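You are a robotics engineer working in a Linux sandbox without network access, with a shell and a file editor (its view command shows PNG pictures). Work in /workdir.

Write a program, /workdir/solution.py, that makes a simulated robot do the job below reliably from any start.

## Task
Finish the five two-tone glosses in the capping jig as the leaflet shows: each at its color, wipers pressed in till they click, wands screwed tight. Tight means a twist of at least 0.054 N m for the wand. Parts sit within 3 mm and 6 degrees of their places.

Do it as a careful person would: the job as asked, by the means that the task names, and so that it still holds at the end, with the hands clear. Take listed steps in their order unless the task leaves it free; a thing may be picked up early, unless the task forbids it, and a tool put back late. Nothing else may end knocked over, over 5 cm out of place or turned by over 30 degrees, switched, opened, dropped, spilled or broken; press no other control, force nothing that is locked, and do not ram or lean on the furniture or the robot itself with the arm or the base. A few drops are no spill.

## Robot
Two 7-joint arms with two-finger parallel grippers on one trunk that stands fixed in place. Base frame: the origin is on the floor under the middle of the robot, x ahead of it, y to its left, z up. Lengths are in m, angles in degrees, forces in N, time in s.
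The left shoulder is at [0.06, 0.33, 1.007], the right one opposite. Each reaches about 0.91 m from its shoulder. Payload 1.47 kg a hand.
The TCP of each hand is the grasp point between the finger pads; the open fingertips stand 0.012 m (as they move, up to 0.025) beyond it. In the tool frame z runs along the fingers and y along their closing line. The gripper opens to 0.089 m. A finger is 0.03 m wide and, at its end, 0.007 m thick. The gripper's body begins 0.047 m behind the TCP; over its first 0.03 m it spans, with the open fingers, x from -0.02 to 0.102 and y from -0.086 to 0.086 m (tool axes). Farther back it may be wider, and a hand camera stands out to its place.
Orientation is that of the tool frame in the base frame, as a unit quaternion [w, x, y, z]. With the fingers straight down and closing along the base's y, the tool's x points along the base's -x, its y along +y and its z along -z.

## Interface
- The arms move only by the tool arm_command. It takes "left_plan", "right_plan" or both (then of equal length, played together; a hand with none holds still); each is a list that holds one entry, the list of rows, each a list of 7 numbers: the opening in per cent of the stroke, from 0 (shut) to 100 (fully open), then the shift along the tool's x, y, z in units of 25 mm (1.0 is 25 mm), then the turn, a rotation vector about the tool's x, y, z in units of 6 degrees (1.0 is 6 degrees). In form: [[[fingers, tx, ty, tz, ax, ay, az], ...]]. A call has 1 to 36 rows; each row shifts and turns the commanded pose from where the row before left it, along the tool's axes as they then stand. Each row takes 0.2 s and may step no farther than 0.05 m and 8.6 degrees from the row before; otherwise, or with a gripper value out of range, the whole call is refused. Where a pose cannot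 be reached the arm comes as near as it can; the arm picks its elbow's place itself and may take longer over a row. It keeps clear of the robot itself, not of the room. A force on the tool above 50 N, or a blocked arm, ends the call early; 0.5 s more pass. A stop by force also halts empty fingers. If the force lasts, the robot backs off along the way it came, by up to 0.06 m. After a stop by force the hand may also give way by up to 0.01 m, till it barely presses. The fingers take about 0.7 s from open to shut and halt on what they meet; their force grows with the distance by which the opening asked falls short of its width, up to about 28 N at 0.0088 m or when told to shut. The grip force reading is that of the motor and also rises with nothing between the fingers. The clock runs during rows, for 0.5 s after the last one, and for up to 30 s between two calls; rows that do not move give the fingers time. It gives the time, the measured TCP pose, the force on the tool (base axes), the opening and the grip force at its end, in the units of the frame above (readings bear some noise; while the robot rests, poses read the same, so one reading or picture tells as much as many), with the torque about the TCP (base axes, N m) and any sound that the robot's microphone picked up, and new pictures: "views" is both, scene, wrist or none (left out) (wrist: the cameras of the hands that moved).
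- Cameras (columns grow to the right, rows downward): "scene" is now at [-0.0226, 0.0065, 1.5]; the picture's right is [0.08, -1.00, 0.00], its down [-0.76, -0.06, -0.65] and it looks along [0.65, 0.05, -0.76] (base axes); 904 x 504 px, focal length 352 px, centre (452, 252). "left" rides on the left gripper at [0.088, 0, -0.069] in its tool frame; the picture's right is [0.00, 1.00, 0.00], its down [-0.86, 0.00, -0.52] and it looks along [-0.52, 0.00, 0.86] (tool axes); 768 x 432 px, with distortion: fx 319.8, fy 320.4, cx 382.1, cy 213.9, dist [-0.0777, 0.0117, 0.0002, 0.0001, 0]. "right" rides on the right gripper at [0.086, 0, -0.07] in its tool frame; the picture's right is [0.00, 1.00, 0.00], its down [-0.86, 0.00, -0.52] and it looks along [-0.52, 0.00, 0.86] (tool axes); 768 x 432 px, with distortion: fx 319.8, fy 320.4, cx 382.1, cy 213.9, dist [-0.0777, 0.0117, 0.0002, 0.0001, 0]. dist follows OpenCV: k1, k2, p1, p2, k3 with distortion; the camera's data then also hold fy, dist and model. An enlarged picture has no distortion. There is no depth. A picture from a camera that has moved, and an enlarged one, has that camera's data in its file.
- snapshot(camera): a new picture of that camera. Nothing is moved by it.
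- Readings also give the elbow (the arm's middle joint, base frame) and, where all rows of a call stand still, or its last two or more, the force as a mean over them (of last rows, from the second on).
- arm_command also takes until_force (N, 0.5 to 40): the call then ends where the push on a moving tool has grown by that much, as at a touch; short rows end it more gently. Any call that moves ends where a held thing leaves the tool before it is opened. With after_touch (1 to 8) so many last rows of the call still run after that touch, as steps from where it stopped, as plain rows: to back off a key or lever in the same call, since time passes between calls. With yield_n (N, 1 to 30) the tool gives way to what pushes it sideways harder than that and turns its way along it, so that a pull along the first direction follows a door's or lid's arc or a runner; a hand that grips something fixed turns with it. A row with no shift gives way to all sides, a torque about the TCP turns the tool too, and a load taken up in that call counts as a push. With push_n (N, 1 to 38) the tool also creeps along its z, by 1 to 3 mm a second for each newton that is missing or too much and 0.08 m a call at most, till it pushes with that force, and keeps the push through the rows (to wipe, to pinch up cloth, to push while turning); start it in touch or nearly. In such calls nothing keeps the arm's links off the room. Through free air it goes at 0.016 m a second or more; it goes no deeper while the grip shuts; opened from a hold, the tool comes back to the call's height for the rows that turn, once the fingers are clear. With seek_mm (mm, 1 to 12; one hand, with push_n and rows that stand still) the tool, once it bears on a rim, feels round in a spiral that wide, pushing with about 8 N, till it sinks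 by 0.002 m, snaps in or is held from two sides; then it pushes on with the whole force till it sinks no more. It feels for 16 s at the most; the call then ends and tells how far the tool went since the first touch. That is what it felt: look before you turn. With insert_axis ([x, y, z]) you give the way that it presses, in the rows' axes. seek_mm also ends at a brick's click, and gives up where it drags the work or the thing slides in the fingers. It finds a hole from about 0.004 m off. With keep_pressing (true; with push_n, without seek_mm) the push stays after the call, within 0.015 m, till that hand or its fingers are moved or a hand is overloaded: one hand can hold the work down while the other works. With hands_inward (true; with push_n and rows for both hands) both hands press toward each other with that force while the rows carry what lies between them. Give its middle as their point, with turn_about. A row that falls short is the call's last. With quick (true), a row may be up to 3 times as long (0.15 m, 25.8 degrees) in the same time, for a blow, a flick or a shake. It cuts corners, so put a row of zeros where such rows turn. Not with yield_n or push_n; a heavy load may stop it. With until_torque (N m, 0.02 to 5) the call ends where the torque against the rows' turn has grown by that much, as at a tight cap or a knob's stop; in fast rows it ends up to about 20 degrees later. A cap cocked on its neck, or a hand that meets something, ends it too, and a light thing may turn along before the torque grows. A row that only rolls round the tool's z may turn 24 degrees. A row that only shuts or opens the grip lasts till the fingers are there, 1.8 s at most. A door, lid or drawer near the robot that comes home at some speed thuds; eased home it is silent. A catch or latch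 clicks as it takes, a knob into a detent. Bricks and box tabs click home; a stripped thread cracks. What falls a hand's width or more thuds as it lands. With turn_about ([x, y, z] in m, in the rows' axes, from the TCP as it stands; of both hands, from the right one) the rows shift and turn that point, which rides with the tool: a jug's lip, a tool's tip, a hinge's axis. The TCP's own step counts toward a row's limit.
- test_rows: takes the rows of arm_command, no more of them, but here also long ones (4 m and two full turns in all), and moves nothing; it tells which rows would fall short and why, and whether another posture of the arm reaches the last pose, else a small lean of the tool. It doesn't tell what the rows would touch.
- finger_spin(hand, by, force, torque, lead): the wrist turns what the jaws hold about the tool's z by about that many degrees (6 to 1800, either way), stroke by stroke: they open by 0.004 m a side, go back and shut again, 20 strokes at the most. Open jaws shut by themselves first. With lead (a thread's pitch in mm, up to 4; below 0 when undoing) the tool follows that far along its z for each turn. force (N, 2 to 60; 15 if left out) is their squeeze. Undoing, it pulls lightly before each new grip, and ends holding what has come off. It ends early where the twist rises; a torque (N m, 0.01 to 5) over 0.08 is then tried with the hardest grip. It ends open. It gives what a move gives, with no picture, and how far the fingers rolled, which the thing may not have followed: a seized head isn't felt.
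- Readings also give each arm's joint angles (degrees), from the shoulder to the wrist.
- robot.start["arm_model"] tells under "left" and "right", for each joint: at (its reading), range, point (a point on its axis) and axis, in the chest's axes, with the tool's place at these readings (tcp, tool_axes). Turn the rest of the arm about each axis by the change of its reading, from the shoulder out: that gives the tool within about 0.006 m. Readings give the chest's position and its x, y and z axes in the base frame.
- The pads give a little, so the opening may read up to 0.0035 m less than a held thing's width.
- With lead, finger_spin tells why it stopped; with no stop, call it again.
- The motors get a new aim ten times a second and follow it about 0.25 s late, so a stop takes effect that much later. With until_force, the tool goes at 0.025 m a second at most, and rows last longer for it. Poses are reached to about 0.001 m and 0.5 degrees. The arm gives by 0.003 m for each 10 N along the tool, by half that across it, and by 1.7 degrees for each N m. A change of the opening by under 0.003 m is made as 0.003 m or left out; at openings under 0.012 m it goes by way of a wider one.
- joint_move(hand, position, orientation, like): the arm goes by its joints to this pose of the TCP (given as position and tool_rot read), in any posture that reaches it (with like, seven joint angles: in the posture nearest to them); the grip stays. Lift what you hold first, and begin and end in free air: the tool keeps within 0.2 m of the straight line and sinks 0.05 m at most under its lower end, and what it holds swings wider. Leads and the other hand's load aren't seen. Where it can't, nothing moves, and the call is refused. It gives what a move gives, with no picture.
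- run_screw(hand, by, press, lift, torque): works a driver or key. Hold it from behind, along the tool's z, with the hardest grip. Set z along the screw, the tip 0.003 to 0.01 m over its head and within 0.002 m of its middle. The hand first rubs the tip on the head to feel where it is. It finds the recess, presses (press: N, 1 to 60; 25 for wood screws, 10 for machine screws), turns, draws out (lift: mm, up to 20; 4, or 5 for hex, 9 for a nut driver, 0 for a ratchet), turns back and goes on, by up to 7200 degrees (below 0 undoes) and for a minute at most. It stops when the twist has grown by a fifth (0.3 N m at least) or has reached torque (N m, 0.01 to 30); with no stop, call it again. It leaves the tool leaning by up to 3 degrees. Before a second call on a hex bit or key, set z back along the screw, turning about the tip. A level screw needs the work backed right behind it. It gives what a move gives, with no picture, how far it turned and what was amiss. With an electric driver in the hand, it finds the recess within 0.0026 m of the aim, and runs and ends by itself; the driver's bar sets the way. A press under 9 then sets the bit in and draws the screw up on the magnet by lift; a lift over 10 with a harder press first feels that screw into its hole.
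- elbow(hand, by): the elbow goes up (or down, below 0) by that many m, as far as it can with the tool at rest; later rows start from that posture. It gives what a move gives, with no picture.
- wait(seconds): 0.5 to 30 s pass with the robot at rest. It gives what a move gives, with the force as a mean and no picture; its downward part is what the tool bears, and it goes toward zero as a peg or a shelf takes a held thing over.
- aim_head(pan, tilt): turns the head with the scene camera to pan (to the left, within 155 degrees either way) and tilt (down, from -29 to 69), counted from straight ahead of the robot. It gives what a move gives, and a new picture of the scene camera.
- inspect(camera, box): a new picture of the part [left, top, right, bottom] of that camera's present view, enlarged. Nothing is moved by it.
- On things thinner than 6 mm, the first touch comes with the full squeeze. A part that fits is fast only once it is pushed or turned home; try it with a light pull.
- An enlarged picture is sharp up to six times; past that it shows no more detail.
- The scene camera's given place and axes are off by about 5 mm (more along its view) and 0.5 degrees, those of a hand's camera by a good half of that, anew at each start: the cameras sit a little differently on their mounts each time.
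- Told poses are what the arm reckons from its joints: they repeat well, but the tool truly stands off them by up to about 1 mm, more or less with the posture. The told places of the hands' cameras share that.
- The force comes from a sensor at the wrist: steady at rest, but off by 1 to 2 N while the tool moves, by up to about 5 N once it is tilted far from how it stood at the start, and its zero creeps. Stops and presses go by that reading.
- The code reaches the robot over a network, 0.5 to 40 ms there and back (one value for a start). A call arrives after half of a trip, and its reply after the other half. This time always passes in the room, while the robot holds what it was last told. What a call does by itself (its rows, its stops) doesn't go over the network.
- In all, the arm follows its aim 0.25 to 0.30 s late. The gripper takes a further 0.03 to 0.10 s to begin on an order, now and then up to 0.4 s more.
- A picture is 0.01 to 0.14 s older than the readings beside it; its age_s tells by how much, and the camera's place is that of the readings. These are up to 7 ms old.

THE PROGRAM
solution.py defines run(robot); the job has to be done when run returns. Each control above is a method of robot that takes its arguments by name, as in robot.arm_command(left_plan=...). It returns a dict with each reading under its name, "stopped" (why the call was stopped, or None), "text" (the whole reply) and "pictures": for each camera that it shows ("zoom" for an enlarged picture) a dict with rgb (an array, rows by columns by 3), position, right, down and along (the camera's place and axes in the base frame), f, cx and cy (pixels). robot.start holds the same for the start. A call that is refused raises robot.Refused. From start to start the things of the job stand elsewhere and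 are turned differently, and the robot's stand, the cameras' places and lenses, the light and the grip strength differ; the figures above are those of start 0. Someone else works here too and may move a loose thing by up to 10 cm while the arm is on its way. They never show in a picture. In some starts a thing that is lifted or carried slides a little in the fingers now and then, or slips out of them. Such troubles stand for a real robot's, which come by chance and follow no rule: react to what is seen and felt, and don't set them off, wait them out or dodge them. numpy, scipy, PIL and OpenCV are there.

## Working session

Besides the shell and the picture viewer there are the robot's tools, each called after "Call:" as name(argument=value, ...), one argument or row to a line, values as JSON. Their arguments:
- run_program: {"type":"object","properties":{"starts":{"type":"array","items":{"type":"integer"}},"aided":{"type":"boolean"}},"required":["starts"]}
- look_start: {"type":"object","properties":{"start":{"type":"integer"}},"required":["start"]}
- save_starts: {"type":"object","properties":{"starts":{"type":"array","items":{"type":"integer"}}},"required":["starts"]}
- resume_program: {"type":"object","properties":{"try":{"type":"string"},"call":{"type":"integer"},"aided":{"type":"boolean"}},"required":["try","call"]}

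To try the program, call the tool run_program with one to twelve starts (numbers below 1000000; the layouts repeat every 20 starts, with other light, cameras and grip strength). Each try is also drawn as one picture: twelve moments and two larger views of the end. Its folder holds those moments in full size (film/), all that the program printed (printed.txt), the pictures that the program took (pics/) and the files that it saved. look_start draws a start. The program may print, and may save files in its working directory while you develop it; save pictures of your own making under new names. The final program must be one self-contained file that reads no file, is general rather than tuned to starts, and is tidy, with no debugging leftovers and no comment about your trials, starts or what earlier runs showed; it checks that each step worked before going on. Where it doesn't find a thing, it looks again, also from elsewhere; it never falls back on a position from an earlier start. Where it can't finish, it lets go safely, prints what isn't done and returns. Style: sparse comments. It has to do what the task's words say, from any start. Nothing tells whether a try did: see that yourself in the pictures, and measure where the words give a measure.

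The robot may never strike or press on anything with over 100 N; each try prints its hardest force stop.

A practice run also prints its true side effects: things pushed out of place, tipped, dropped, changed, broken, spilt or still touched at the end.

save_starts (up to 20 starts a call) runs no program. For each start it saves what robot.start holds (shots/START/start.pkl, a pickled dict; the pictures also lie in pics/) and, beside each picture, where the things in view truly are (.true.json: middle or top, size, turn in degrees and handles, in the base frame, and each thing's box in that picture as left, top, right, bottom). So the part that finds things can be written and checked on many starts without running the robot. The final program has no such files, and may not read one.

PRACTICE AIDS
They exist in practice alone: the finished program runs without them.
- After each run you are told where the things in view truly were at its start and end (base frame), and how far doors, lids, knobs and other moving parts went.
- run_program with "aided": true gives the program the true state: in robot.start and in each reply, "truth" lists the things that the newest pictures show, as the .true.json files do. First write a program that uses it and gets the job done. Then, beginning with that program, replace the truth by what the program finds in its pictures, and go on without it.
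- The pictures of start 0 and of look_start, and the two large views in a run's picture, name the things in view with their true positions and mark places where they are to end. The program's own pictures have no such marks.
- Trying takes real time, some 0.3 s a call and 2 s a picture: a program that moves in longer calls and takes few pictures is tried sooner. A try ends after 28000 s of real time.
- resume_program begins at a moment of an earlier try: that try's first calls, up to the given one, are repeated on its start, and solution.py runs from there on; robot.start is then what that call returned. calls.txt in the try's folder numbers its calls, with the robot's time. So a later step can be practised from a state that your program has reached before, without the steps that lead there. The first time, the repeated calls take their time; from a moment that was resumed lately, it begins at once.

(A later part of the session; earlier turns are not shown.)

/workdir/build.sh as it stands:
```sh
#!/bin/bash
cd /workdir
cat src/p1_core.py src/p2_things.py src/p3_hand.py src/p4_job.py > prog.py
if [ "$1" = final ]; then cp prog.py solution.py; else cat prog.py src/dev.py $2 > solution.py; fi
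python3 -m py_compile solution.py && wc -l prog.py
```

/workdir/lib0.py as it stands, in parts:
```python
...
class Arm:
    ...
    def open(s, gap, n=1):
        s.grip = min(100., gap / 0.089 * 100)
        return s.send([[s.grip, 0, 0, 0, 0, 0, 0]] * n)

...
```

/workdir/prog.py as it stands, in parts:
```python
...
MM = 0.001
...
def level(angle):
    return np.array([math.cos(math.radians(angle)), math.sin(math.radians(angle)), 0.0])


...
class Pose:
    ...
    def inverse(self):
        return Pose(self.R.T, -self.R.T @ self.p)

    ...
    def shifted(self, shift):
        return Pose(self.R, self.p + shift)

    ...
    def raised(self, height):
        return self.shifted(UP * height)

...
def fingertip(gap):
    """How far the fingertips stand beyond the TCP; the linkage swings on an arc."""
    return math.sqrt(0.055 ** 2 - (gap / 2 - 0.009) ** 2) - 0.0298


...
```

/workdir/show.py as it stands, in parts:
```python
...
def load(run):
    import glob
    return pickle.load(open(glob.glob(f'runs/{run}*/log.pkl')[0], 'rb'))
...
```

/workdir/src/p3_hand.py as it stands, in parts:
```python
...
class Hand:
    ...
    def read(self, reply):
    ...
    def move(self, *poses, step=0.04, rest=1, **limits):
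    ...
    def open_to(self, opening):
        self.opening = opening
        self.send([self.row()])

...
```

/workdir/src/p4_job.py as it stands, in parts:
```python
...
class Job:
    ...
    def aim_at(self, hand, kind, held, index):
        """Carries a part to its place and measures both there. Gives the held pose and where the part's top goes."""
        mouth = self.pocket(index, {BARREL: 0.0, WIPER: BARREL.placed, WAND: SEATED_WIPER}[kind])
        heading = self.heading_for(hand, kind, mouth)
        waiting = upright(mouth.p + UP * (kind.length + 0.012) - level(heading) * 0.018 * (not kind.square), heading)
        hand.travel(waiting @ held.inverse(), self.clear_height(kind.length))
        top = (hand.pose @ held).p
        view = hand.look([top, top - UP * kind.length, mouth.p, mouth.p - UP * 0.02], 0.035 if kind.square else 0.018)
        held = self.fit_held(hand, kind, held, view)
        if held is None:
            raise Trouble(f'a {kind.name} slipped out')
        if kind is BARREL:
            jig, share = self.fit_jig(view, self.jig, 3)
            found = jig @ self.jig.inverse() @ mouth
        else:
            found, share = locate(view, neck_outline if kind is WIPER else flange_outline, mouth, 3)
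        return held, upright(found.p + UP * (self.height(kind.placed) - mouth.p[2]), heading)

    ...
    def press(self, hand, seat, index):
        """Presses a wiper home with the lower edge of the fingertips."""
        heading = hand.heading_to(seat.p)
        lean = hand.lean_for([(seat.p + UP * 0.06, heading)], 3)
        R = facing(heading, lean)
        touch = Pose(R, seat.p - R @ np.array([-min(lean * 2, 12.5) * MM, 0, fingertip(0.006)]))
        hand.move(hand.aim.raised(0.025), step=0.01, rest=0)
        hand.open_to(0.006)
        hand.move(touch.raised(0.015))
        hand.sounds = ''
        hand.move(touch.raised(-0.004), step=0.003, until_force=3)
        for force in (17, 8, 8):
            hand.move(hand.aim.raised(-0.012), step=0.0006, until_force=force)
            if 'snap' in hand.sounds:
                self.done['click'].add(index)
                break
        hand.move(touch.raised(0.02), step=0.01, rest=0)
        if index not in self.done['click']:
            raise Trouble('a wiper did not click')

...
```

View /workdir/start0/pics/000_scene.png

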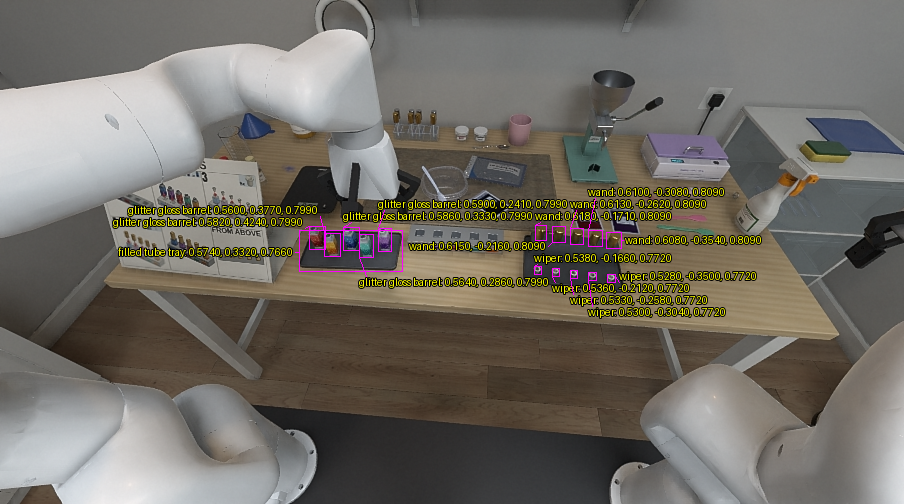

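```bash
cd /workdir && grep -E "insert|HELD" runs/013_start6/log.txt | head -75 | cut -c1-200 | sed 's/gf=.*F=/F=/; s/stopped in row.*/STOP/'
```

```text
  30 t=51 l insert/aim_at/travel/move n=15  p=[624.8 199.4 867.2] h=-0.6 l=0.3 gap=23.9 F=[0.1, 0.0, -0.2] Tz=0.0   
  31 inspect insert/aim_at {'camera': 'left', 'box': [89, 113, 656, 432]}
       fit insert/aim_at/fit_held barrel_outline p=[623.8 199.4 875.8] yaw=-0.2 tilt=0.3 share=0.74 moved=[-0.5 -0.1 -0.3] err=[-0.2 -0.6 -1.2] dyaw=0.8 truetilt=1
       fit insert/aim_at/fit_held barrel_outline p=[623.3 199.4 875.5] yaw=-0.2 tilt=0.7 share=0.76 moved=[ 2.  -0.1  1.4] err=[-0.7 -0.6 -1.5] dyaw=0.8 truetilt=1
       HELD barrel was=[-0.5  0.  -8.9] change=[-0.5  0.1  0.3] turn=[ 0.   0.3 -0. ]
       fit insert/aim_at/fit_jig jig_outline p=[624.9 149.2 792.8] yaw=-0.1 tilt=0.0 share=0.88 moved=[-0.3 -0.2 -0.6] err=[-0.1 -0.8 -1.2] dyaw=-0.1 truetilt=0
  32 t=52 l insert/move n=2  p=[625.6 198.6 867.4] h=-0.6 l=0.3 gap=23.9 F=[0.2, 0.0, -0.4] Tz=0.0   
  33 t=53 l insert/home_in/move n=2  p=[625.3 198.9 861.2] h=-0.6 l=0.6 gap=23.9 F=[0.1, 0.1, -0.5] Tz=0.01   
  34 t=54 l insert/home_in/move n=2  p=[626.  199.5 858.3] h=-0.6 l=0.4 gap=23.9 F=[0.1, 0.2, -0.1] Tz=0.01   
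  35 t=56 l insert/move n=11 {'until_force': 4} p=[626.4 199.5 853.9] h=-0.6 l=0.4 gap=23.9 F=[0.0, -0.1, 0.1] Tz=0.01 STOP
  36 t=57 l insert/move n=3  p=[625.6 198.6 867.4] h=-0.1 l=0.3 gap=23.9 F=[-0.1, 0.3, -0.4] Tz=0.01   
  37 t=59 l insert/aim_at/travel/move n=9  p=[625.8 199.5 867.6] h=-0.2 l=0.5 gap=23.9 F=[0.0, 0.1, -0.3] Tz=0.02   
  38 inspect insert/aim_at {'camera': 'left', 'box': [90, 114, 654, 432]}
       fit insert/aim_at/fit_held barrel_outline p=[624.7 199.5 873.5] yaw=0.1 tilt=0.4 share=0.82 moved=[-0.1 -0.  -2.7] err=[-0.3 -0.5 -1.5] dyaw=1.1 truetilt=0
       fit insert/aim_at/fit_held barrel_outline p=[624.7 199.5 873.5] yaw=0.1 tilt=0.4 share=0.82 moved=[1.4 0.  1.2] err=[-0.3 -0.5 -1.5] dyaw=1.1 truetilt=0
       HELD barrel was=[-1.   0.1 -8.7] change=[-0.1 -0.   2.7] turn=[ 0.  -0.3  0. ]
       fit insert/aim_at/fit_jig jig_outline p=[624.6 149.  793. ] yaw=-0.2 tilt=0.0 share=0.89 moved=[-0.5 -0.4 -0.5] err=[-0.4 -1.  -1. ] dyaw=-0.2 truetilt=0
  39 t=61 l insert/move n=2  p=[625.2 199.  869.6] h=-0.2 l=0.5 gap=23.9 F=[-0.1, -0.2, -0.5] Tz=0.0   
  40 t=62 l insert/home_in/move n=2  p=[626.3 199.1 864.9] h=-0.2 l=0.3 gap=23.9 F=[0.1, 0.1, -0.4] Tz=0.01   
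  41 t=63 l insert/home_in/move n=2  p=[625.5 199.4 860.8] h=-0.7 l=0.4 gap=23.9 F=[0.1, -0.1, -0.5] Tz=0.01   
  42 t=66 l insert/move n=11 {'until_force': 4} p=[625.7 199.4 833.9] h=-0.7 l=0.3 gap=23.9 F=[0.0, 0.0, 0.2] Tz=0.02 STOP
  43 t=67 l insert/open_to n=1  p=[625.6 199.5 833.8] h=-0.7 l=0.3 gap=31.3 F=[-0.2, 0.1, -0.3] Tz=0.01   
  51 t=82 l insert/aim_at/travel/move n=19  p=[625.5  99.  866.4] h=-0.0 l=0.2 gap=23.9 F=[0.2, 0.0, -0.4] Tz=0.0   
  52 inspect insert/aim_at {'camera': 'left', 'box': [89, 114, 655, 432]}
       fit insert/aim_at/fit_held barrel_outline p=[624.8  99.  875.4] yaw=-0.1 tilt=0.2 share=0.85 moved=[-0.7 -0.  -0.3] err=[-0.2 -0.  -0.6] dyaw=-0.1 truetilt=0
       fit insert/aim_at/fit_held barrel_outline p=[624.8  99.  875.4] yaw=-0.1 tilt=0.3 share=0.85 moved=[ 0.8 -0.   0.6] err=[-0.2 -0.  -0.6] dyaw=-0.1 truetilt=0
       HELD barrel was=[ 0.   0.  -9.3] change=[-0.7  0.   0.3] turn=[ 0.   0.3 -0. ]
       fit insert/aim_at/fit_jig jig_outline p=[625.  149.4 793.2] yaw=-0.1 tilt=0.0 share=0.79 moved=[0.6 0.1 0.7] err=[ 0.  -0.6 -0.8] dyaw=-0.1 truetilt=0
  53 t=83 l insert/move n=2  p=[625.5  99.  866.6] h=-0.0 l=0.2 gap=23.9 F=[0.2, 0.1, -0.5] Tz=0.0   
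  54 t=84 l insert/home_in/move n=2  p=[626.3  99.7 862.2] h=0.0 l=0.5 gap=23.9 F=[0.0, -0.3, -0.5] Tz=0.01   
  55 t=85 l insert/home_in/move n=2  p=[625.6  99.  858. ] h=-0.0 l=0.8 gap=23.9 F=[0.3, 0.0, -0.3] Tz=0.01   
  56 t=88 l insert/move n=11 {'until_force': 4} p=[625.4  98.9 830.9] h=-0.0 l=0.2 gap=23.9 F=[0.2, 0.3, 0.2] Tz=0.02 STOP
  57 t=89 l insert/open_to n=1  p=[625.3  98.9 830.9] h=-0.0 l=0.2 gap=31.3 F=[-0.1, 0.3, -0.1] Tz=0.02   
  65 t=104 l insert/aim_at/travel/move n=15  p=[625.3 249.4 868. ] h=-0.3 l=0.3 gap=23.9 F=[-0.2, 0.2, -0.2] Tz=0.01   
  66 inspect insert/aim_at {'camera': 'left', 'box': [92, 116, 653, 432]}
       fit insert/aim_at/fit_held barrel_outline p=[624.6 249.3 877.6] yaw=-0.3 tilt=0.5 share=0.27 moved=[-0.6 -0.1  1.2] err=[-0.4 -0.7  7.6] dyaw=-0.3 truetilt=2
       fit insert/aim_at/fit_held barrel_outline p=[625.4 249.5 867.6] yaw=-0.3 tilt=1.6 share=0.80 moved=[0.2 0.1 0.2] err=[ 0.4 -0.5 -2.4] dyaw=-0.3 truetilt=2
       HELD barrel was=[-0.1  0.  -8.4] change=[ 0.2 -0.1  8.8] turn=[-0.  -1.7 -0. ]
       fit insert/aim_at/fit_jig jig_outline p=[624.9 149.1 793.2] yaw=-0.1 tilt=0.0 share=0.79 moved=[-0.3 -0.3 -0.2] err=[-0.1 -0.9 -0.8] dyaw=-0.1 truetilt=0
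  67 t=105 l insert/move n=2  p=[624.1 248.9 876.3] h=-0.3 l=2.0 gap=23.9 F=[0.1, 0.2, -0.4] Tz=0.01   
  68 t=106 l insert/home_in/move n=2  p=[624.8 249.  872.1] h=-0.3 l=2.0 gap=23.9 F=[0.2, 0.0, -0.3] Tz=0.01   
  69 t=107 l insert/home_in/move n=2  p=[624.8 248.8 867.8] h=0.2 l=2.0 gap=23.9 F=[-0.1, -0.2, -0.3] Tz=0.01   
  70 t=109 l insert/move n=11 {'until_force': 4} p=[625.3 249.  862.6] h=0.2 l=1.8 gap=23.9 F=[-0.6, 0.2, 0.1] Tz=0.02 STOP
  71 t=110 l insert/move n=3  p=[625.  249.4 876.8] h=-0.3 l=2.0 gap=23.9 F=[-0.2, 0.0, -0.6] Tz=0.0   
  72 t=112 l insert/aim_at/travel/move n=9  p=[625.  249.4 877.1] h=-0.3 l=1.8 gap=23.9 F=[0.1, 0.0, -0.4] Tz=0.01   
  73 inspect insert/aim_at {'camera': 'left', 'box': [119, 119, 627, 404]}
       fit insert/aim_at/fit_held barrel_outline p=[625.  249.5 876.6] yaw=-0.3 tilt=0.1 share=0.76 moved=[-0.1  0.1 -0.1] err=[-1.  -0.5 -1.4] dyaw=-0.3 truetilt=1
       fit insert/aim_at/fit_held barrel_outline p=[625.  249.5 876.6] yaw=-0.3 tilt=0.1 share=0.76 moved=[-0.1  0.1 -0.1] err=[-1.  -0.5 -1.4] dyaw=-0.3 truetilt=1
       HELD barrel was=[ 0.1 -0.1  0.4] change=[-0.2 -0.1  0.1] turn=[-0.   0.1 -0. ]
       fit insert/aim_at/fit_jig jig_outline p=[624.7 149.2 793.1] yaw=-0.1 tilt=0.0 share=0.77 moved=[-0.4 -0.1 -0.3] err=[-0.3 -0.8 -0.9] dyaw=-0.1 truetilt=0
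  74 t=114 l insert/move n=2  p=[625.1 249.4 877.3] h=-0.3 l=1.8 gap=23.9 F=[0.2, -0.1, -0.4] Tz=0.02   
  75 t=115 l insert/home_in/move n=2  p=[624.2 249.  871.1] h=-0.3 l=1.8 gap=23.9 F=[0.1, 0.2, -0.1] Tz=0.01   
  76 t=116 l insert/home_in/move n=2  p=[625.5 248.5 868. ] h=0.2 l=1.6 gap=23.9 F=[-0.1, -0.2, -0.4] Tz=0.01   
  77 t=119 l insert/move n=11 {'until_force': 4} p=[625.  249.7 840.2] h=-0.3 l=1.8 gap=23.9 F=[-0.2, -0.1, 0.4] Tz=0.02 STOP
  78 t=120 l insert/open_to n=1  p=[624.9 249.8 840.1] h=-0.3 l=1.8 gap=31.3 F=[-0.1, -0.2, -0.1] Tz=0.01   
  86 t=135 l insert/aim_at/travel/move n=22  p=[625.6  49.3 867. ] h=-0.0 l=0.4 gap=23.9 F=[0.1, 0.0, -0.6] Tz=0.01   
  87 inspect insert/aim_at {'camera': 'left', 'box': [90, 114, 654, 432]}
       fit insert/aim_at/fit_held barrel_outline p=[625.2  49.3 875.8] yaw=0.1 tilt=0.3 share=0.87 moved=[-0.6 -0.1 -0.1] err=[-0.8 -0.7 -1.2] dyaw=0.1 truetilt=0
       fit insert/aim_at/fit_held barrel_outline p=[624.8  49.3 875.5] yaw=0.1 tilt=0.6 share=0.86 moved=[ 2.  -0.   1.6] err=[-1.2 -0.7 -1.5] dyaw=0.1 truetilt=0
       HELD barrel was=[ 0.1  0.  -8.9] change=[-0.6  0.1  0.1] turn=[ 0.   0.3 -0. ]
       fit insert/aim_at/fit_jig jig_outline p=[624.9 149.3 792.8] yaw=-0.1 tilt=0.0 share=0.76 moved=[ 0.5 -0.8  0.3] err=[-0.1 -0.7 -1.2] dyaw=-0.1 truetilt=0
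  88 t=137 l insert/move n=2  p=[625.9  49.4 867.1] h=0.0 l=0.8 gap=23.9 F=[0.0, -0.3, -0.5] Tz=0.01   
  89 t=138 l insert/home_in/move n=2  p=[625.8  49.2 862. ] h=-0.0 l=0.5 gap=23.9 F=[-0.4, 0.1, -0.4] Tz=0.02   
  90 t=139 l insert/home_in/move n=2  p=[624.8  49.7 857.3] h=-0.0 l=0.5 gap=23.9 F=[-0.1, 0.0, -0.6] Tz=0.0   
  91 t=142 l insert/move n=11 {'until_force': 4} p=[625.1  49.3 831.3] h=-0.0 l=0.5 gap=23.9 F=[-0.2, -0.2, 0.4] Tz=0.0 STOP
  92 t=143 l insert/open_to n=1  p=[625.1  49.4 831.2] h=-0.0 l=0.5 gap=31.3 F=[0.0, 0.1, 0.0] Tz=0.01   
 100 t=159 l insert/aim_at/travel/move n=21  p=[626.3 149.6 867.2] h=-0.0 l=0.3 gap=23.9 F=[-0.3, 0.2, -0.2] Tz=0.01   
 101 inspect insert/aim_at {'camera': 'left', 'box': [90, 114, 655, 432]}
       fit insert/aim_at/fit_held barrel_outline p=[625.4 149.6 875.8] yaw=0.1 tilt=0.2 share=0.88 moved=[-0.6 -0.1 -0.5] err=[-0.6 -0.4 -1.2] dyaw=0.1 truetilt=0
       fit insert/aim_at/fit_held barrel_outline p=[625.4 149.6 875.8] yaw=0.1 tilt=0.2 share=0.88 moved=[-0.6 -0.1 -0.5] err=[-0.6 -0.4 -1.2] dyaw=0.1 truetilt=0
       HELD barrel was=[-0.3  0.  -9.1] change=[-0.6  0.1  0.5] turn=[ 0.   0.3 -0. ]
       fit insert/aim_at/fit_jig jig_outline p=[625.  149.2 793. ] yaw=-0.1 tilt=0.0 share=0.64 moved=[-0.1  0.5 -0.4] err=[-0.  -0.8 -1. ] dyaw=-0.1 truetilt=0
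 102 t=161 l insert/move n=2  p=[626.4 149.7 867.5] h=-0.0 l=0.3 gap=23.9 F=[-0.3, 0.2, -0.2] Tz=0.01   
 103 t=162 l insert/home_in/move n=2  p=[626.7 149.4 862.3] h=-0.0 l=0.9 gap=23.9 F=[-0.2, 0.1, -0.3] Tz=0.02   
 104 t=163 l insert/home_in/move n=2  p=[626.1 149.2 858.6] h=0.0 l=0.5 gap=23.9 F=[0.3, 0.2, -0.5] Tz=0.01   
```

```bash
cd /workdir && cat dv.py; cat t_held.py; python3 - <<'E'
import show
L=show.load('013')
for e in L:
    if 'aim_at' in e['where']:
        print(e['n'], e['where']); 
        break
for t in e['truth']: print(t)
E
```

```text
from prog import *
import show
np.set_printoptions(precision=2, suppress=True, linewidth=200)
def mkview(e):
    v = View(dict(rgb=cv2.imdecode(e['png'], 1), f=e['focal'][0], fy=e['focal'][1], cx=e['centre'][0] + .5, cy=e['centre'][1] + .5), Pose(*e['camera']))
    v.radial = e['radial']; v.entry = e
    v.tool = v.camera @ Pose(*e['mount']).inverse()
    return v
def overlay(v, shape, pose, label='', scale=1, crop=False):
    im = (255 * (v.rgb[:, :, ::-1] / 255.) ** .7).astype(np.uint8).copy()
    o = shape(pose, v.camera.p); uv = v.project(pose.apply(o[:, :3]))
    if crop:
        lo = np.maximum(uv.min(0) - 25, 0).astype(int); hi = (uv.max(0) + 25).astype(int)
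        im = im[lo[1]:hi[1], lo[0]:hi[0]]; scale = min(crop[0] / im.shape[1], crop[1] / im.shape[0]); uv = uv - lo
    im = cv2.resize(im, None, fx=scale, fy=scale, interpolation=cv2.INTER_CUBIC)
    for u, w in (uv + .5) * scale - .5: cv2.circle(im, (int(round(u)), int(round(w))), 1, (0, 0, 255), -1)
    if crop:
        out = np.zeros((crop[1], crop[0], 3), np.uint8); out[:im.shape[0], :im.shape[1]] = im[:crop[1], :crop[0]]; im = out
    cv2.putText(im, label, (3, 14), 0, 0.45, (0, 255, 255), 1)
    return im
def joint(shape, m, data, reaches=(4, 3, 3, 2, 2), sig=0.5):
    m = np.array(m, float); m0 = m.copy(); nm = len(m)
    for reach in reaches:
        R_, r_, w_ = [], [], []; col = nm; N = nm + sum(len(d[2]) for d in data)
        for v, pose, free in data:
            o = shape(m, pose, v.camera.p); nf = len(free)
            uv, n = v.normals(*placed(o, *varied(pose, free, np.vstack([np.zeros(nf), 0.05 * np.eye(nf)]))))
            off, st = v.snap(uv[0], n[0], o[:, 6], reach)
            A = np.zeros((len(o), N)); A[:, col:col + nf] = (((uv[1:] - uv[0]) * n[0]).sum(-1) / 0.05).T; col += nf
            for k in range(nm):
                mm = m.copy(); mm[k] += 1e-5; o2 = shape(mm, pose, v.camera.p)
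                if len(o2) == len(o): A[:, k] = ((v.project(pose.apply(o2[:, :3])) - uv[0]) * n[0]).sum(-1) / 1e-5
            R_.append(A); r_.append(off); w_.append(st ** 2 / (st ** 2 + .04 ** 2))
        A, r, w0 = np.vstack(R_), np.concatenate(r_), np.concatenate(w_); d = np.zeros(N)
        P = np.diag(np.r_[np.full(nm, 1 / sig ** 2), np.full(N - nm, .01)])
        for sc in (2, 1, .6): w = w0 / (1 + ((r - A @ d) / sc) ** 2) ** 1.5; d = np.linalg.solve((A.T * w) @ A + P, (A.T * w) @ r - P @ np.r_[m - m0, np.zeros(N - nm)])
        m += d[:nm]; col = nm
        for D in data:
            R, p = varied(D[1], D[2], d[col:col + len(D[2])]); col += len(D[2]); D[1] = Pose(R[0], p[0])
    res = r - A @ d
    print('m', m, 'share', np.mean((w0 > .28) & (abs(res) < 1.2)).round(2))
    print('support', [round(float(w[abs(A[:, k]) > 1e-3].mean()), 2) if (abs(A[:, k]) > 1e-3).any() else 0 for k in range(nm)])
    return m
from dv import *
L = {e['n']: e for e in show.load('011')}
class H: pass
for n in (33, 47, 61, 68, 75, 82, 103):
    e = L[n]; v = mkview(e); h = H(); h.gap = e['gap']; h.mount = Pose(*e['mount'])
    f = e['fits'][0]
    held = v.tool.inverse() @ upright(f['p'] + [-.0015, 0, 0], bearing(v.tool.R[:, 0]))
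    out = v.tool @ Job.fit_held(None, h, BARREL, held, v)
    print(n, out.p * 1000, rotvec(out.R), refine([(v, barrel_outline)], out, shifts(X), [.01], (2,))[1], [(t['centre'], t['tilt'], t['foot_top_z']) for t in e['truth'] if 'barrel' in t['name'] and t['centre'][2] > .82])
31 insert/aim_at
{'name': 'glitter gloss barrel', 'centre': [0.548, 0.441, 0.799], 'size': [0.024, 0.024, 0.071], 'yaw': -108.0, 'tilt': 0, 'foot_top_z': [0.764, 0.835]}
{'name': 'glitter gloss barrel', 'centre': [0.624, 0.2, 0.842], 'size': [0.024, 0.024, 0.071], 'yaw': -91.0, 'tilt': 1, 'foot_top_z': [0.806, 0.877]}
{'name': 'glitter gloss barrel', 'centre': [0.564, 0.532, 0.799], 'size': [0.024, 0.024, 0.071], 'yaw': -100.0, 'tilt': 0, 'foot_top_z': [0.764, 0.835]}
{'name': 'glitter gloss barrel', 'centre': [0.516, 0.4, 0.799], 'size': [0.024, 0.024, 0.071], 'yaw': -96.0, 'tilt': 0, 'foot_top_z': [0.764, 0.835]}
{'name': 'glitter gloss barrel', 'centre': [0.532, 0.49, 0.799], 'size': [0.024, 0.024, 0.071], 'yaw': -92.0, 'tilt': 0, 'foot_top_z': [0.764, 0.835]}
{'name': 'wiper', 'centre': [0.531, -0.068, 0.772], 'size': [0.017, 0.016, 0.016], 'yaw': -90.0, 'tilt': 0, 'foot_top_z': [0.764, 0.78]}
{'name': 'wand', 'centre': [0.611, -0.069, 0.809], 'size': [0.024, 0.024, 0.083], 'yaw': -90.0, 'tilt': 0, 'foot_top_z': [0.767, 0.85]}
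{'name': 'wiper', 'centre': [0.531, -0.114, 0.772], 'size': [0.017, 0.016, 0.016], 'yaw': -90.0, 'tilt': 0, 'foot_top_z': [0.764, 0.78]}
{'name': 'wand', 'centre': [0.611, -0.115, 0.809], 'size': [0.024, 0.024, 0.083], 'yaw': -90.0, 'tilt': 0, 'foot_top_z': [0.767, 0.85]}
{'name': 'wiper', 'centre': [0.531, -0.16, 0.772], 'size': [0.017, 0.016, 0.016], 'yaw': -90.0, 'tilt': 0, 'foot_top_z': [0.764, 0.78]}
{'name': 'wand', 'centre': [0.611, -0.161, 0.809], 'size': [0.024, 0.024, 0.083], 'yaw': -90.0, 'tilt': 0, 'foot_top_z': [0.767, 0.85]}
{'name': 'wiper', 'centre': [0.53, -0.206, 0.772], 'size': [0.017, 0.016, 0.016], 'yaw': -90.0, 'tilt': 0, 'foot_top_z': [0.764, 0.78]}
{'name': 'wand', 'centre': [0.61, -0.207, 0.809], 'size': [0.024, 0.024, 0.083], 'yaw': -90.0, 'tilt': 0, 'foot_top_z': [0.767, 0.85]}
{'name': 'wiper', 'centre': [0.53, -0.252, 0.772], 'size': [0.017, 0.016, 0.016], 'yaw': -90.0, 'tilt': 0, 'foot_top_z': [0.764, 0.78]}
{'name': 'wand', 'centre': [0.61, -0.253, 0.809], 'size': [0.024, 0.024, 0.083], 'yaw': -90.0, 'tilt': 0, 'foot_top_z': [0.767, 0.85]}
{'name': 'capping jig', 'centre': [0.625, 0.15, 0.777], 'size': [0.26, 0.064, 0.034], 'yaw': -90.0, 'tilt': 0, 'foot_top_z': [0.76, 0.794]}
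```

```bash
cd /workdir && for d in runs/009_* runs/01*; do echo $d $(stat -c '%y' $d/printed.txt | cut -c12-19) $(stat -c '%y' $d/solution.py | cut -c12-19) $(tail -1 $d/printed.txt | cut -c1-80); done; nproc; free -g | head -2; tail -3 runs/013_start6/calls.txt | cut -c1-200; grep -E "fit_held|HELD" runs/011_start13/log.txt runs/012_start6/log.txt | grep HELD | cut -c1-170
```

```text
runs/009_start10 21:54:38 21:53:55 view: t=52.9 p=[0.5851 0.07 0.9003] gap=0.0887 gf=0.1 F=[ 0.4 0.2 -0.7] T=[0.
runs/009_start13 21:55:07 21:54:21 view: t=56.3 p=[0.6846 0.0206 0.8993] gap=0.0888 gf=0.1 F=[0.3 0.8 0.3] T=[-0.1,
runs/009_start17 21:54:39 21:53:57 view: t=53.4 p=[ 0.5354 -0.0808 0.9003] gap=0.0888 gf=0.0 F=[0. 0.1 0. ] T=[-0
runs/009_start3 21:54:42 21:53:56 view: t=55.1 p=[ 0.6353 -0.0294 0.9002] gap=0.0889 gf=0.0 F=[ 0.2 0. -0.1] T=
runs/009_start6 21:54:41 21:53:56 view: t=54.2 p=[0.5859 0.12 0.9005] gap=0.0888 gf=0.0 F=[ 1.4 0. -0.3] T=[0.
runs/009_start7 21:55:02 21:54:19 view: t=52.6 p=[ 0.4856 -0.0801 0.9 ] gap=0.0888 gf=0.0 F=[ 0. -0.3 -0.2] T=
runs/010_start3 22:06:59 22:06:23 R: t=28.7 p=[ 0.501 -0.1002 1.0204] gap=0.0889 gf=0.0 F=[ 0.4 -0.8 0.1] T=[-0
runs/011_start13 22:20:06 22:17:20 real 165 cpu 7
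runs/012_start6 22:24:57 22:23:17 real 99 cpu 8
runs/013_start6 22:33:30 22:27:28 real 361 cpu 16
2
               total        used        free      shared  buff/cache   available
Mem:               3           0           3           0           0           3
242 386.4 s arm_command
243 389.5 s arm_command
244 390.5 s arm_command
runs/011_start13/log.txt:       HELD barrel was=[ 2.8  0.  -8.7] change=[1.4 0.  0. ] turn=[ 0.  -0.3 -0. ]
runs/011_start13/log.txt:       HELD barrel was=[ 6.   0.  -8.3] change=[ 1.7  0.1 -0.1] turn=[ 0.   0.1 -0. ]
runs/011_start13/log.txt:       HELD barrel was=[ 1.7  0.  -8.3] change=[ 0.9  0.1 -0.6] turn=[0.  3.5 0. ]
runs/011_start13/log.txt:       HELD barrel was=[ 2.6  0.1 -8.8] change=[-2.1  0.   2.6] turn=[-0.   0.6 -0. ]
runs/011_start13/log.txt:       HELD barrel was=[ 0.5  0.1 -6.2] change=[-0.3  0.   0.2] turn=[-0.   0.2  0. ]
runs/011_start13/log.txt:       HELD barrel was=[ 0.3  0.1 -6. ] change=[-0.1  0.   0.2] turn=[ 0.  -0.1 -0. ]
runs/011_start13/log.txt:       HELD barrel was=[ 0.2  0.1 -5.8] change=[ 0. -0.  0.] turn=[-0.   0.1  0. ]
runs/011_start13/log.txt:       HELD barrel was=[ 0.2  0.1 -5.8] change=[-0.1 -0.   0.1] turn=[0. 0. 0.]
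runs/011_start13/log.txt:       HELD barrel was=[ 0.1  0.1 -5.7] change=[ 0.2  0.  -0.1] turn=[ 0.  -0.1  0. ]
runs/012_start6/log.txt:       HELD barrel was=[ 0.3  0.  -8.6] change=[-1.5 -0.   0.8] turn=[ 0.   0.4 -0. ]
runs/012_start6/log.txt:       HELD barrel was=[-1.2 -0.  -7.8] change=[-0.3  0.   3.3] turn=[0.  0.1 0. ]
runs/012_start6/log.txt:       HELD barrel was=[-1.4 -0.  -4.5] change=[ 0.1  0.  -0.1] turn=[-0. -0. -0.]
runs/012_start6/log.txt:       HELD barrel was=[-1.3 -0.  -4.6] change=[-0.  0.  0.] turn=[ 0.  0. -0.]
runs/012_start6/log.txt:       HELD barrel was=[-1.3  0.  -4.6] change=[-0.  0.  0.] turn=[-0.  -0.1  0. ]
runs/012_start6/log.txt:       HELD barrel was=[-1.4  0.  -4.6] change=[-0. -0.  0.] turn=[ 0.  0. -0.]
runs/012_start6/log.txt:       HELD barrel was=[-1.4  0.  -4.6] change=[ 0. -0. -0.] turn=[ 0.   0.1 -0. ]
```

```bash
cd /workdir && python3 - <<'E'
s=open('src/p4_job.py').read()
s=s.replace("""fingertip(0.006)]))
        hand.move(hand.aim.raised(0.025), step=0.01, rest=0)
        hand.open_to(0.006)""","""fingertip(0.01)]))
        hand.move(hand.aim.raised(0.025), step=0.01, rest=0)
        hand.open_to(0.01)""")
s=s.replace("""        for force in (17, 8, 8):
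            hand.move(hand.aim.raised(-0.012), step=0.0006, until_force=force)
""","""        for force in (23, 32):
            hand.move(hand.aim.raised(-0.032), step=0.001, until_force=force)
""")
s=s.replace("""            found = jig @ self.jig.inverse() @ mouth
""","""            found = (jig @ self.jig.inverse() @ mouth).shifted(-0.4 * MM * level(heading))
""")
open('src/p4_job.py','w').write(s)
E
./build.sh dev
```

```text
880 prog.py
```

Call:
run_program(
  starts=[6,13,7,3],
  aided=true,
)

```text
start 6: the program ran to its end; ended at 770 s after 442 calls; force stops 0; side effects: none; picture: runs/014_start6/film.png
truly, at the start (base frame, m): glitter gloss barrel middle [0.548, 0.441, 0.799], turned -108.0 degrees; glitter gloss barrel middle [0.532, 0.35, 0.799], turned -104.0 degrees; glitter gloss barrel middle [0.564, 0.532, 0.799], turned -100.0 degrees; glitter gloss barrel middle [0.516, 0.4, 0.799], turned -96.0 degrees; glitter gloss barrel middle [0.532, 0.49, 0.799], turned -92.0 degrees; wiper middle [0.531, -0.068, 0.772], turned -90.0 degrees; wand middle [0.611, -0.069, 0.809], turned -90.0 degrees; wiper middle [0.531, -0.114, 0.772], turned -90.0 degrees; wand middle [0.611, -0.115, 0.809], turned -90.0 degrees; wiper middle [0.531, -0.16, 0.772], turned -90.0 degrees; wand middle [0.611, -0.161, 0.809], turned -90.0 degrees; wiper middle [0.53, -0.206, 0.772], turned -90.0 degrees; wand middle [0.61, -0.207, 0.809], turned -90.0 degrees; wiper middle [0.53, -0.252, 0.772], turned -90.0 degrees; wand middle [0.61, -0.253, 0.809], turned -90.0 degrees; filled tube tray middle [0.536, 0.443, 0.766], turned -100.0 degrees
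truly, at the end (base frame, m): glitter gloss barrel middle [0.625, 0.25, 0.805], turned -91.0 degrees; glitter gloss barrel middle [0.625, 0.2, 0.805], turned -92.0 degrees; glitter gloss barrel middle [0.625, 0.15, 0.805], turned -91.0 degrees; glitter gloss barrel middle [0.625, 0.1, 0.805], turned -91.0 degrees; glitter gloss barrel middle [0.625, 0.05, 0.805], turned -92.0 degrees; wiper middle [0.625, 0.25, 0.835], turned -79.0 degrees; wand middle [0.625, 0.25, 0.825], turned 110.0 degrees; wiper middle [0.625, 0.2, 0.835], turned -66.0 degrees; wand middle [0.625, 0.2, 0.825], turned 110.0 degrees; wiper middle [0.625, 0.15, 0.835], turned -68.0 degrees; wand middle [0.625, 0.15, 0.825], turned 112.0 degrees; wiper middle [0.625, 0.1, 0.835], turned -75.0 degrees; wand middle [0.625, 0.1, 0.825], turned 113.0 degrees; wiper middle [0.625, 0.05, 0.835], turned -77.0 degrees; wand middle [0.625, 0.05, 0.825], turned 113.0 degrees; filled tube tray middle [0.536, 0.443, 0.766], turned -100.0 degrees
real 1958 cpu 19

start 13: the program ran to its end; ended at 926 s after 583 calls; force stops 0; side effects: none; picture: runs/014_start13/film.png
truly, at the start (base frame, m): glitter gloss barrel middle [0.705, 0.347, 0.799], turned -95.0 degrees; glitter gloss barrel middle [0.71, 0.255, 0.799], turned -91.0 degrees; glitter gloss barrel middle [0.699, 0.439, 0.799], turned -87.0 degrees; glitter gloss barrel middle [0.683, 0.3, 0.799], turned -83.0 degrees; glitter gloss barrel middle [0.678, 0.391, 0.799], turned -79.0 degrees; wiper middle [0.638, -0.169, 0.772], turned -87.0 degrees; wand middle [0.717, -0.165, 0.809], turned -87.0 degrees; wiper middle [0.64, -0.215, 0.772], turned -87.0 degrees; wand middle [0.72, -0.211, 0.809], turned -87.0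 degrees; wiper middle [0.642, -0.261, 0.772], turned -87.0 degrees; wand middle [0.722, -0.257, 0.809], turned -87.0 degrees; wiper middle [0.644, -0.307, 0.772], turned -87.0 degrees; wand middle [0.724, -0.303, 0.809], turned -87.0 degrees; wiper middle [0.646, -0.353, 0.772], turned -87.0 degrees; wand middle [0.726, -0.349, 0.809], turned -87.0 degrees; capping jig middle [0.725, 0.05, 0.777], turned -90.0 degrees
truly, at the end (base frame, m): glitter gloss barrel middle [0.725, 0.15, 0.805], turned -92.0 degrees; glitter gloss barrel middle [0.725, 0.1, 0.805], turned -92.0 degrees; glitter gloss barrel middle [0.725, 0.05, 0.805], turned -92.0 degrees; glitter gloss barrel middle [0.725, 0.0, 0.805], turned -92.0 degrees; glitter gloss barrel middle [0.725, -0.05, 0.805], turned -92.0 degrees; wiper middle [0.725, 0.15, 0.835], turned -77.0 degrees; wand middle [0.725, 0.15, 0.825], turned 112.0 degrees; wiper middle [0.725, 0.1, 0.835], turned -78.0 degrees; wand middle [0.725, 0.1, 0.825], turned 118.0 degrees; wiper middle [0.725, 0.05, 0.835], turned -75.0 degrees; wand middle [0.725, 0.05, 0.825], turned 117.0 degrees; wiper middle [0.725, 0.0, 0.835], turned -63.0 degrees; wand middle [0.725, 0.0, 0.825], turned 117.0 degrees; wiper middle [0.725, -0.05, 0.835], turned -60.0 degrees; wand middle [0.725, -0.05, 0.825], turned 116.0 degrees
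real 2554 cpu 21

start 7: the program ran to its end; ended at 767 s after 462 calls; force stops 0; side effects: none; picture: runs/014_start7/film.png
truly, at the start (base frame, m): glitter gloss barrel middle [0.502, 0.25, 0.799], turned -94.0 degrees; glitter gloss barrel middle [0.508, 0.158, 0.799], turned -90.0 degrees; glitter gloss barrel middle [0.497, 0.341, 0.799], turned -86.0 degrees; glitter gloss barrel middle [0.481, 0.202, 0.799], turned -82.0 degrees; glitter gloss barrel middle [0.476, 0.294, 0.799], turned -78.0 degrees; wiper middle [0.396, -0.278, 0.772], turned -80.0 degrees; wand middle [0.475, -0.265, 0.809], turned -80.0 degrees; wiper middle [0.404, -0.324, 0.772], turned -80.0 degrees; wand middle [0.482, -0.31, 0.809], turned -80.0 degrees; wiper middle [0.411, -0.369, 0.772], turned -80.0 degrees; wand middle [0.49, -0.356, 0.809], turned -80.0 degrees; wiper middle [0.419, -0.414, 0.772], turned -80.0 degrees; wand middle [0.498, -0.401, 0.809], turned -80.0 degrees; wiper middle [0.426, -0.46, 0.772], turned -80.0 degrees; wand middle [0.505, -0.447, 0.809], turned -80.0 degrees; filled tube tray middle [0.49, 0.249, 0.766], turned -86.0 degrees
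truly, at the end (base frame, m): glitter gloss barrel middle [0.525, 0.05, 0.805], turned -92.0 degrees; glitter gloss barrel middle [0.525, 0.0, 0.805], turned -92.0 degrees; glitter gloss barrel middle [0.525, -0.05, 0.805], turned -92.0 degrees; glitter gloss barrel middle [0.525, -0.1, 0.805], turned -92.0 degrees; glitter gloss barrel middle [0.525, -0.15, 0.805], turned -91.0 degrees; wiper middle [0.525, 0.05, 0.835], turned -50.0 degrees; wand middle [0.525, 0.05, 0.825], turned 128.0 degrees; wiper middle [0.525, 0.0, 0.835], turned -50.0 degrees; wand middle [0.525, 0.0, 0.825], turned 131.0 degrees; wiper middle [0.525, -0.05, 0.835], turned -43.0 degrees; wand middle [0.525, -0.05, 0.825], turned 132.0 degrees; wiper middle [0.525, -0.1, 0.835], turned -50.0 degrees; wand middle [0.525, -0.1, 0.825], turned 134.0 degrees; wiper middle [0.525, -0.15, 0.835], turned -41.0 degrees; wand middle [0.525, -0.15, 0.825], turned 135.0 degrees; wand tray middle [0.456, -0.362, 0.787], turned -80.0 degrees
real 1948 cpu 20

start 3: the program ran to its end; ended at 771 s after 443 calls; force stops 0; side effects: none; picture: runs/014_start3/film.png
truly, at the start (base frame, m): glitter gloss barrel middle [0.621, 0.291, 0.799], turned -101.0 degrees; glitter gloss barrel middle [0.616, 0.199, 0.799], turned -97.0 degrees; glitter gloss barrel middle [0.626, 0.383, 0.799], turned -93.0 degrees; glitter gloss barrel middle [0.595, 0.246, 0.799], turned -89.0 degrees; glitter gloss barrel middle [0.6, 0.338, 0.799], turned -85.0 degrees; wiper middle [0.576, -0.199, 0.772], turned -86.0 degrees; wand middle [0.656, -0.193, 0.809], turned -86.0 degrees; wiper middle [0.58, -0.245, 0.772], turned -86.0 degrees; wand middle [0.659, -0.239, 0.809], turned -86.0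 degrees; wiper middle [0.583, -0.291, 0.772], turned -86.0 degrees; wand middle [0.663, -0.284, 0.809], turned -86.0 degrees; wiper middle [0.587, -0.336, 0.772], turned -86.0 degrees; wand middle [0.666, -0.33, 0.809], turned -86.0 degrees; wiper middle [0.59, -0.382, 0.772], turned -86.0 degrees; wand middle [0.67, -0.376, 0.809], turned -86.0 degrees; capping leaflet middle [0.599, 0.659, 0.893], turned -92.0 degrees
truly, at the end (base frame, m): glitter gloss barrel middle [0.675, 0.1, 0.805], turned -92.0 degrees; glitter gloss barrel middle [0.675, 0.05, 0.805], turned -92.0 degrees; glitter gloss barrel middle [0.675, 0.0, 0.805], turned -92.0 degrees; glitter gloss barrel middle [0.675, -0.05, 0.805], turned -92.0 degrees; glitter gloss barrel middle [0.675, -0.1, 0.805], turned -92.0 degrees; wiper middle [0.675, 0.1, 0.835], turned -76.0 degrees; wand middle [0.675, 0.1, 0.825], turned 114.0 degrees; wiper middle [0.675, 0.05, 0.835], turned -65.0 degrees; wand middle [0.675, 0.05, 0.825], turned 115.0 degrees; wiper middle [0.675, 0.0, 0.835], turned -64.0 degrees; wand middle [0.675, 0.0, 0.825], turned 116.0 degrees; wiper middle [0.675, -0.05, 0.835], turned -63.0 degrees; wand middle [0.675, -0.05, 0.825], turned 117.0 degrees; wiper middle [0.675, -0.1, 0.835], turned -66.0 degrees; wand middle [0.675, -0.1, 0.825], turned 118.0 degrees; filled tube tray middle [0.609, 0.292, 0.766], turned -93.0 degrees
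real 1980 cpu 18
```

```bash
cd /workdir && grep -E "tighten" runs/014_start6/log.txt | head -48 | cut -c1-230 | sed 's/stopped in row \([0-9]*\).*/STOP\1/; s/tighten\///'
```

```text
 292 t=475 l open_to n=1  p=[ 359.1  359.8 1080. ] h=0.3 l=0.2 gap=31.3 gf=0.0 F=[-0.1, 0.1, -0.1] Tz=0.02   
 293 t=479 l travel/move n=17  p=[626.6  52.3 911.4] h=-26.1 l=0.2 gap=31.3 gf=0.0 F=[0.1, 0.1, -0.1] Tz=0.01   
 294 inspect tighten {'camera': 'left', 'box': [231, 139, 525, 304]}
       fit locate wand_outline p=[624.7  49.4 871.1] yaw=0.0 tilt=0.0 share=0.93 moved=[-0.1 -0.1  0. ] err=[-0.3 -0.6  0.1] dyaw=-25.0 truetilt=0
 295 t=482 l move n=10  p=[624.5  49.6 911.9] h=43.9 l=0.2 gap=31.3 gf=0.0 F=[0.0, -0.1, 0.0] Tz=0.02   
 296 t=483 l home_in/move n=3  p=[624.6  49.1 901.6] h=43.8 l=0.1 gap=31.3 gf=0.2 F=[0.0, 0.1, 0.1] Tz=0.01   
 297 t=485 l move n=8 {'until_force': 4} p=[624.8  49.3 866.6] h=43.8 l=0.1 gap=31.3 gf=0.1 F=[-0.2, 0.2, 0.2] Tz=0.01   
 298 t=486 l open_to n=1  p=[624.8  49.3 866.7] h=43.8 l=0.1 gap=23.5 gf=28.3 F=[-0.2, 0.3, 0.4] Tz=0.01   
 299 t=490 l move n=19 {'until_torque': 0.05} p=[624.1  49.1 865.6] h=-96.5 l=0.2 gap=23.5 gf=27.9 F=[-0.9, -0.7, -0.2] Tz=0.0   
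 300 t=491 l open_to n=1  p=[624.7  49.4 864.8] h=-96.5 l=0.2 gap=31.5 gf=0.1 F=[-0.2, -0.1, 0.1] Tz=0.01   
 301 t=496 l move n=20  p=[624.6  49.1 865.6] h=43.9 l=0.1 gap=31.5 gf=0.1 F=[-0.1, -0.1, 0.0] Tz=0.02   
 302 t=497 l open_to n=1  p=[625.   49.4 865.6] h=43.9 l=0.1 gap=23.5 gf=27.9 F=[0.0, -0.2, 0.0] Tz=0.02   
 303 t=502 l move n=19 {'until_torque': 0.05} p=[624.3  49.6 864. ] h=-96.3 l=0.2 gap=23.5 gf=27.5 F=[0.1, 0.0, 2.2] Tz=0.01   
 304 t=503 l open_to n=1  p=[624.7  49.5 863. ] h=-96.3 l=0.2 gap=31.5 gf=0.0 F=[0.1, 0.0, -0.1] Tz=0.02   
 305 t=507 l move n=20  p=[624.8  49.1 863.3] h=43.6 l=0.1 gap=31.5 gf=0.0 F=[0.0, -0.1, 0.0] Tz=0.02   
 306 t=509 l open_to n=1  p=[624.9  49.1 863.5] h=43.6 l=0.1 gap=23.9 gf=28.2 F=[0.1, 0.1, 0.2] Tz=0.02   
 307 t=513 l move n=19 {'until_torque': 0.05} p=[624.3  49.3 862.3] h=-96.5 l=0.1 gap=23.9 gf=28.0 F=[0.0, 0.3, 2.4] Tz=0.02   
 308 t=514 l open_to n=1  p=[625.2  49.2 861.9] h=-96.5 l=0.1 gap=31.9 gf=0.1 F=[0.0, -0.1, 0.3] Tz=0.02   
 309 t=518 l move n=20  p=[624.6  49.4 862.1] h=43.5 l=0.1 gap=31.9 gf=0.0 F=[0.1, -0.1, 0.0] Tz=0.02   
 310 t=520 l open_to n=1  p=[624.6  49.5 862.2] h=43.6 l=0.1 gap=23.5 gf=27.8 F=[-0.1, 0.2, 0.1] Tz=0.02   
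 311 t=523 l move n=19 {'until_torque': 0.05} p=[624.4  49.4 861.4] h=-64.1 l=0.1 gap=23.5 gf=27.6 F=[0.5, 0.1, 0.9] Tz=-0.05 STOP16
 312 t=524 l move n=2  p=[624.2  49.2 861.4] h=-66.0 l=0.1 gap=23.5 gf=27.6 F=[0.2, -0.2, 0.3] Tz=0.02   
 313 t=525 l move n=2  p=[624.3  49.3 861.4] h=-68.0 l=0.1 gap=23.5 gf=27.8 F=[0.5, 0.0, 0.1] Tz=0.02   
 314 t=526 l move n=2  p=[624.4  49.4 861.4] h=-69.8 l=0.1 gap=23.5 gf=28.0 F=[0.3, 0.1, -0.3] Tz=0.1   
 315 t=527 l move n=2  p=[624.4  49.4 861.4] h=-71.8 l=0.2 gap=23.5 gf=27.8 F=[0.2, -0.1, -0.1] Tz=0.1   
 316 t=528 l move n=2  p=[624.4  49.4 861.4] h=-73.7 l=0.1 gap=23.5 gf=27.7 F=[0.0, 0.3, 0.0] Tz=0.11   
 317 t=529 l move n=2  p=[624.4  49.4 861.3] h=-76.0 l=0.2 gap=23.5 gf=28.2 F=[0.4, 0.5, -0.1] Tz=0.11   
 318 t=530 l move n=2  p=[624.4  49.4 861.3] h=-77.9 l=0.1 gap=23.5 gf=28.2 F=[0.2, 0.1, 0.1] Tz=0.11   
 319 t=531 l move n=2  p=[624.4  49.5 861.3] h=-79.5 l=0.1 gap=23.5 gf=28.1 F=[0.0, 0.0, 0.0] Tz=0.25   
 320 t=532 l open_to n=1  p=[624.5  49.5 861.3] h=-80.0 l=0.2 gap=32.8 gf=0.0 F=[0.0, 0.1, -0.1] Tz=0.02   
 321 t=533 l move n=4  p=[624.5  49.6 905.7] h=-80.0 l=0.1 gap=32.8 gf=0.1 F=[0.2, -0.1, -0.2] Tz=0.02   
 322 t=536 l travel/move n=11  p=[624.8 100.6 911.6] h=-22.0 l=0.0 gap=32.8 gf=0.0 F=[0.0, 0.0, 0.0] Tz=0.02   
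 323 inspect tighten {'camera': 'left', 'box': [227, 137, 520, 302]}
       fit locate wand_outline p=[625.1  99.1 871.1] yaw=0.0 tilt=0.0 share=0.92 moved=[-0.2  0.1  0. ] err=[ 0.1 -0.9  0.1] dyaw=-24.0 truetilt=0
 324 t=539 l move n=10  p=[625.   98.8 911.5] h=48.1 l=0.2 gap=32.8 gf=0.0 F=[-0.2, 0.1, -0.2] Tz=0.02   
 325 t=540 l home_in/move n=3  p=[624.7  98.7 901. ] h=48.0 l=0.1 gap=32.8 gf=0.0 F=[0.1, -0.1, 0.1] Tz=0.02   
 326 t=542 l move n=8 {'until_force': 4} p=[624.5  98.7 866.7] h=48.0 l=0.1 gap=32.8 gf=0.0 F=[0.0, 0.4, 0.1] Tz=0.01   
 327 t=543 l open_to n=1  p=[624.6  98.7 867.1] h=48.0 l=0.3 gap=23.9 gf=28.6 F=[0.0, -0.1, 0.9] Tz=0.02   
 328 t=548 l move n=19 {'until_torque': 0.05} p=[624.8  99.  866. ] h=-92.1 l=0.5 gap=23.9 gf=27.5 F=[-1.0, 1.2, 2.8] Tz=0.03   
 329 t=549 l open_to n=1  p=[624.5  99.2 864.6] h=-92.1 l=0.2 gap=31.9 gf=0.1 F=[0.2, -0.2, -0.1] Tz=0.02   
 330 t=554 l move n=20  p=[625.   98.7 865. ] h=48.1 l=0.3 gap=31.9 gf=0.3 F=[0.0, 0.2, -0.1] Tz=0.01   
 331 t=555 l open_to n=1  p=[625.   98.8 865. ] h=47.9 l=0.3 gap=23.5 gf=28.0 F=[0.2, 0.2, -0.1] Tz=0.02   
 332 t=559 l move n=19 {'until_torque': 0.05} p=[624.5  99.  864. ] h=-92.1 l=0.4 gap=23.5 gf=28.1 F=[-0.3, 0.6, 2.3] Tz=0.02   
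 333 t=560 l open_to n=1  p=[624.6  99.  862.9] h=-92.1 l=0.4 gap=32.8 gf=0.1 F=[-0.1, 0.2, 0.0] Tz=0.02   
 334 t=565 l move n=20  p=[624.9  98.5 863.4] h=48.0 l=0.1 gap=32.8 gf=0.1 F=[0.1, -0.2, -0.1] Tz=0.01   
 335 t=566 l open_to n=1  p=[625.   98.5 863.3] h=48.0 l=0.1 gap=23.9 gf=27.8 F=[0.0, -0.2, -0.1] Tz=0.02   
 336 t=570 l move n=19 {'until_torque': 0.05} p=[624.8  99.2 862.2] h=-91.9 l=0.3 gap=23.9 gf=27.5 F=[-0.1, 0.6, 2.6] Tz=0.02   
 337 t=572 l open_to n=1  p=[624.7  99.3 861.1] h=-91.9 l=0.4 gap=31.9 gf=0.1 F=[0.1, -0.1, 0.0] Tz=0.02   
```

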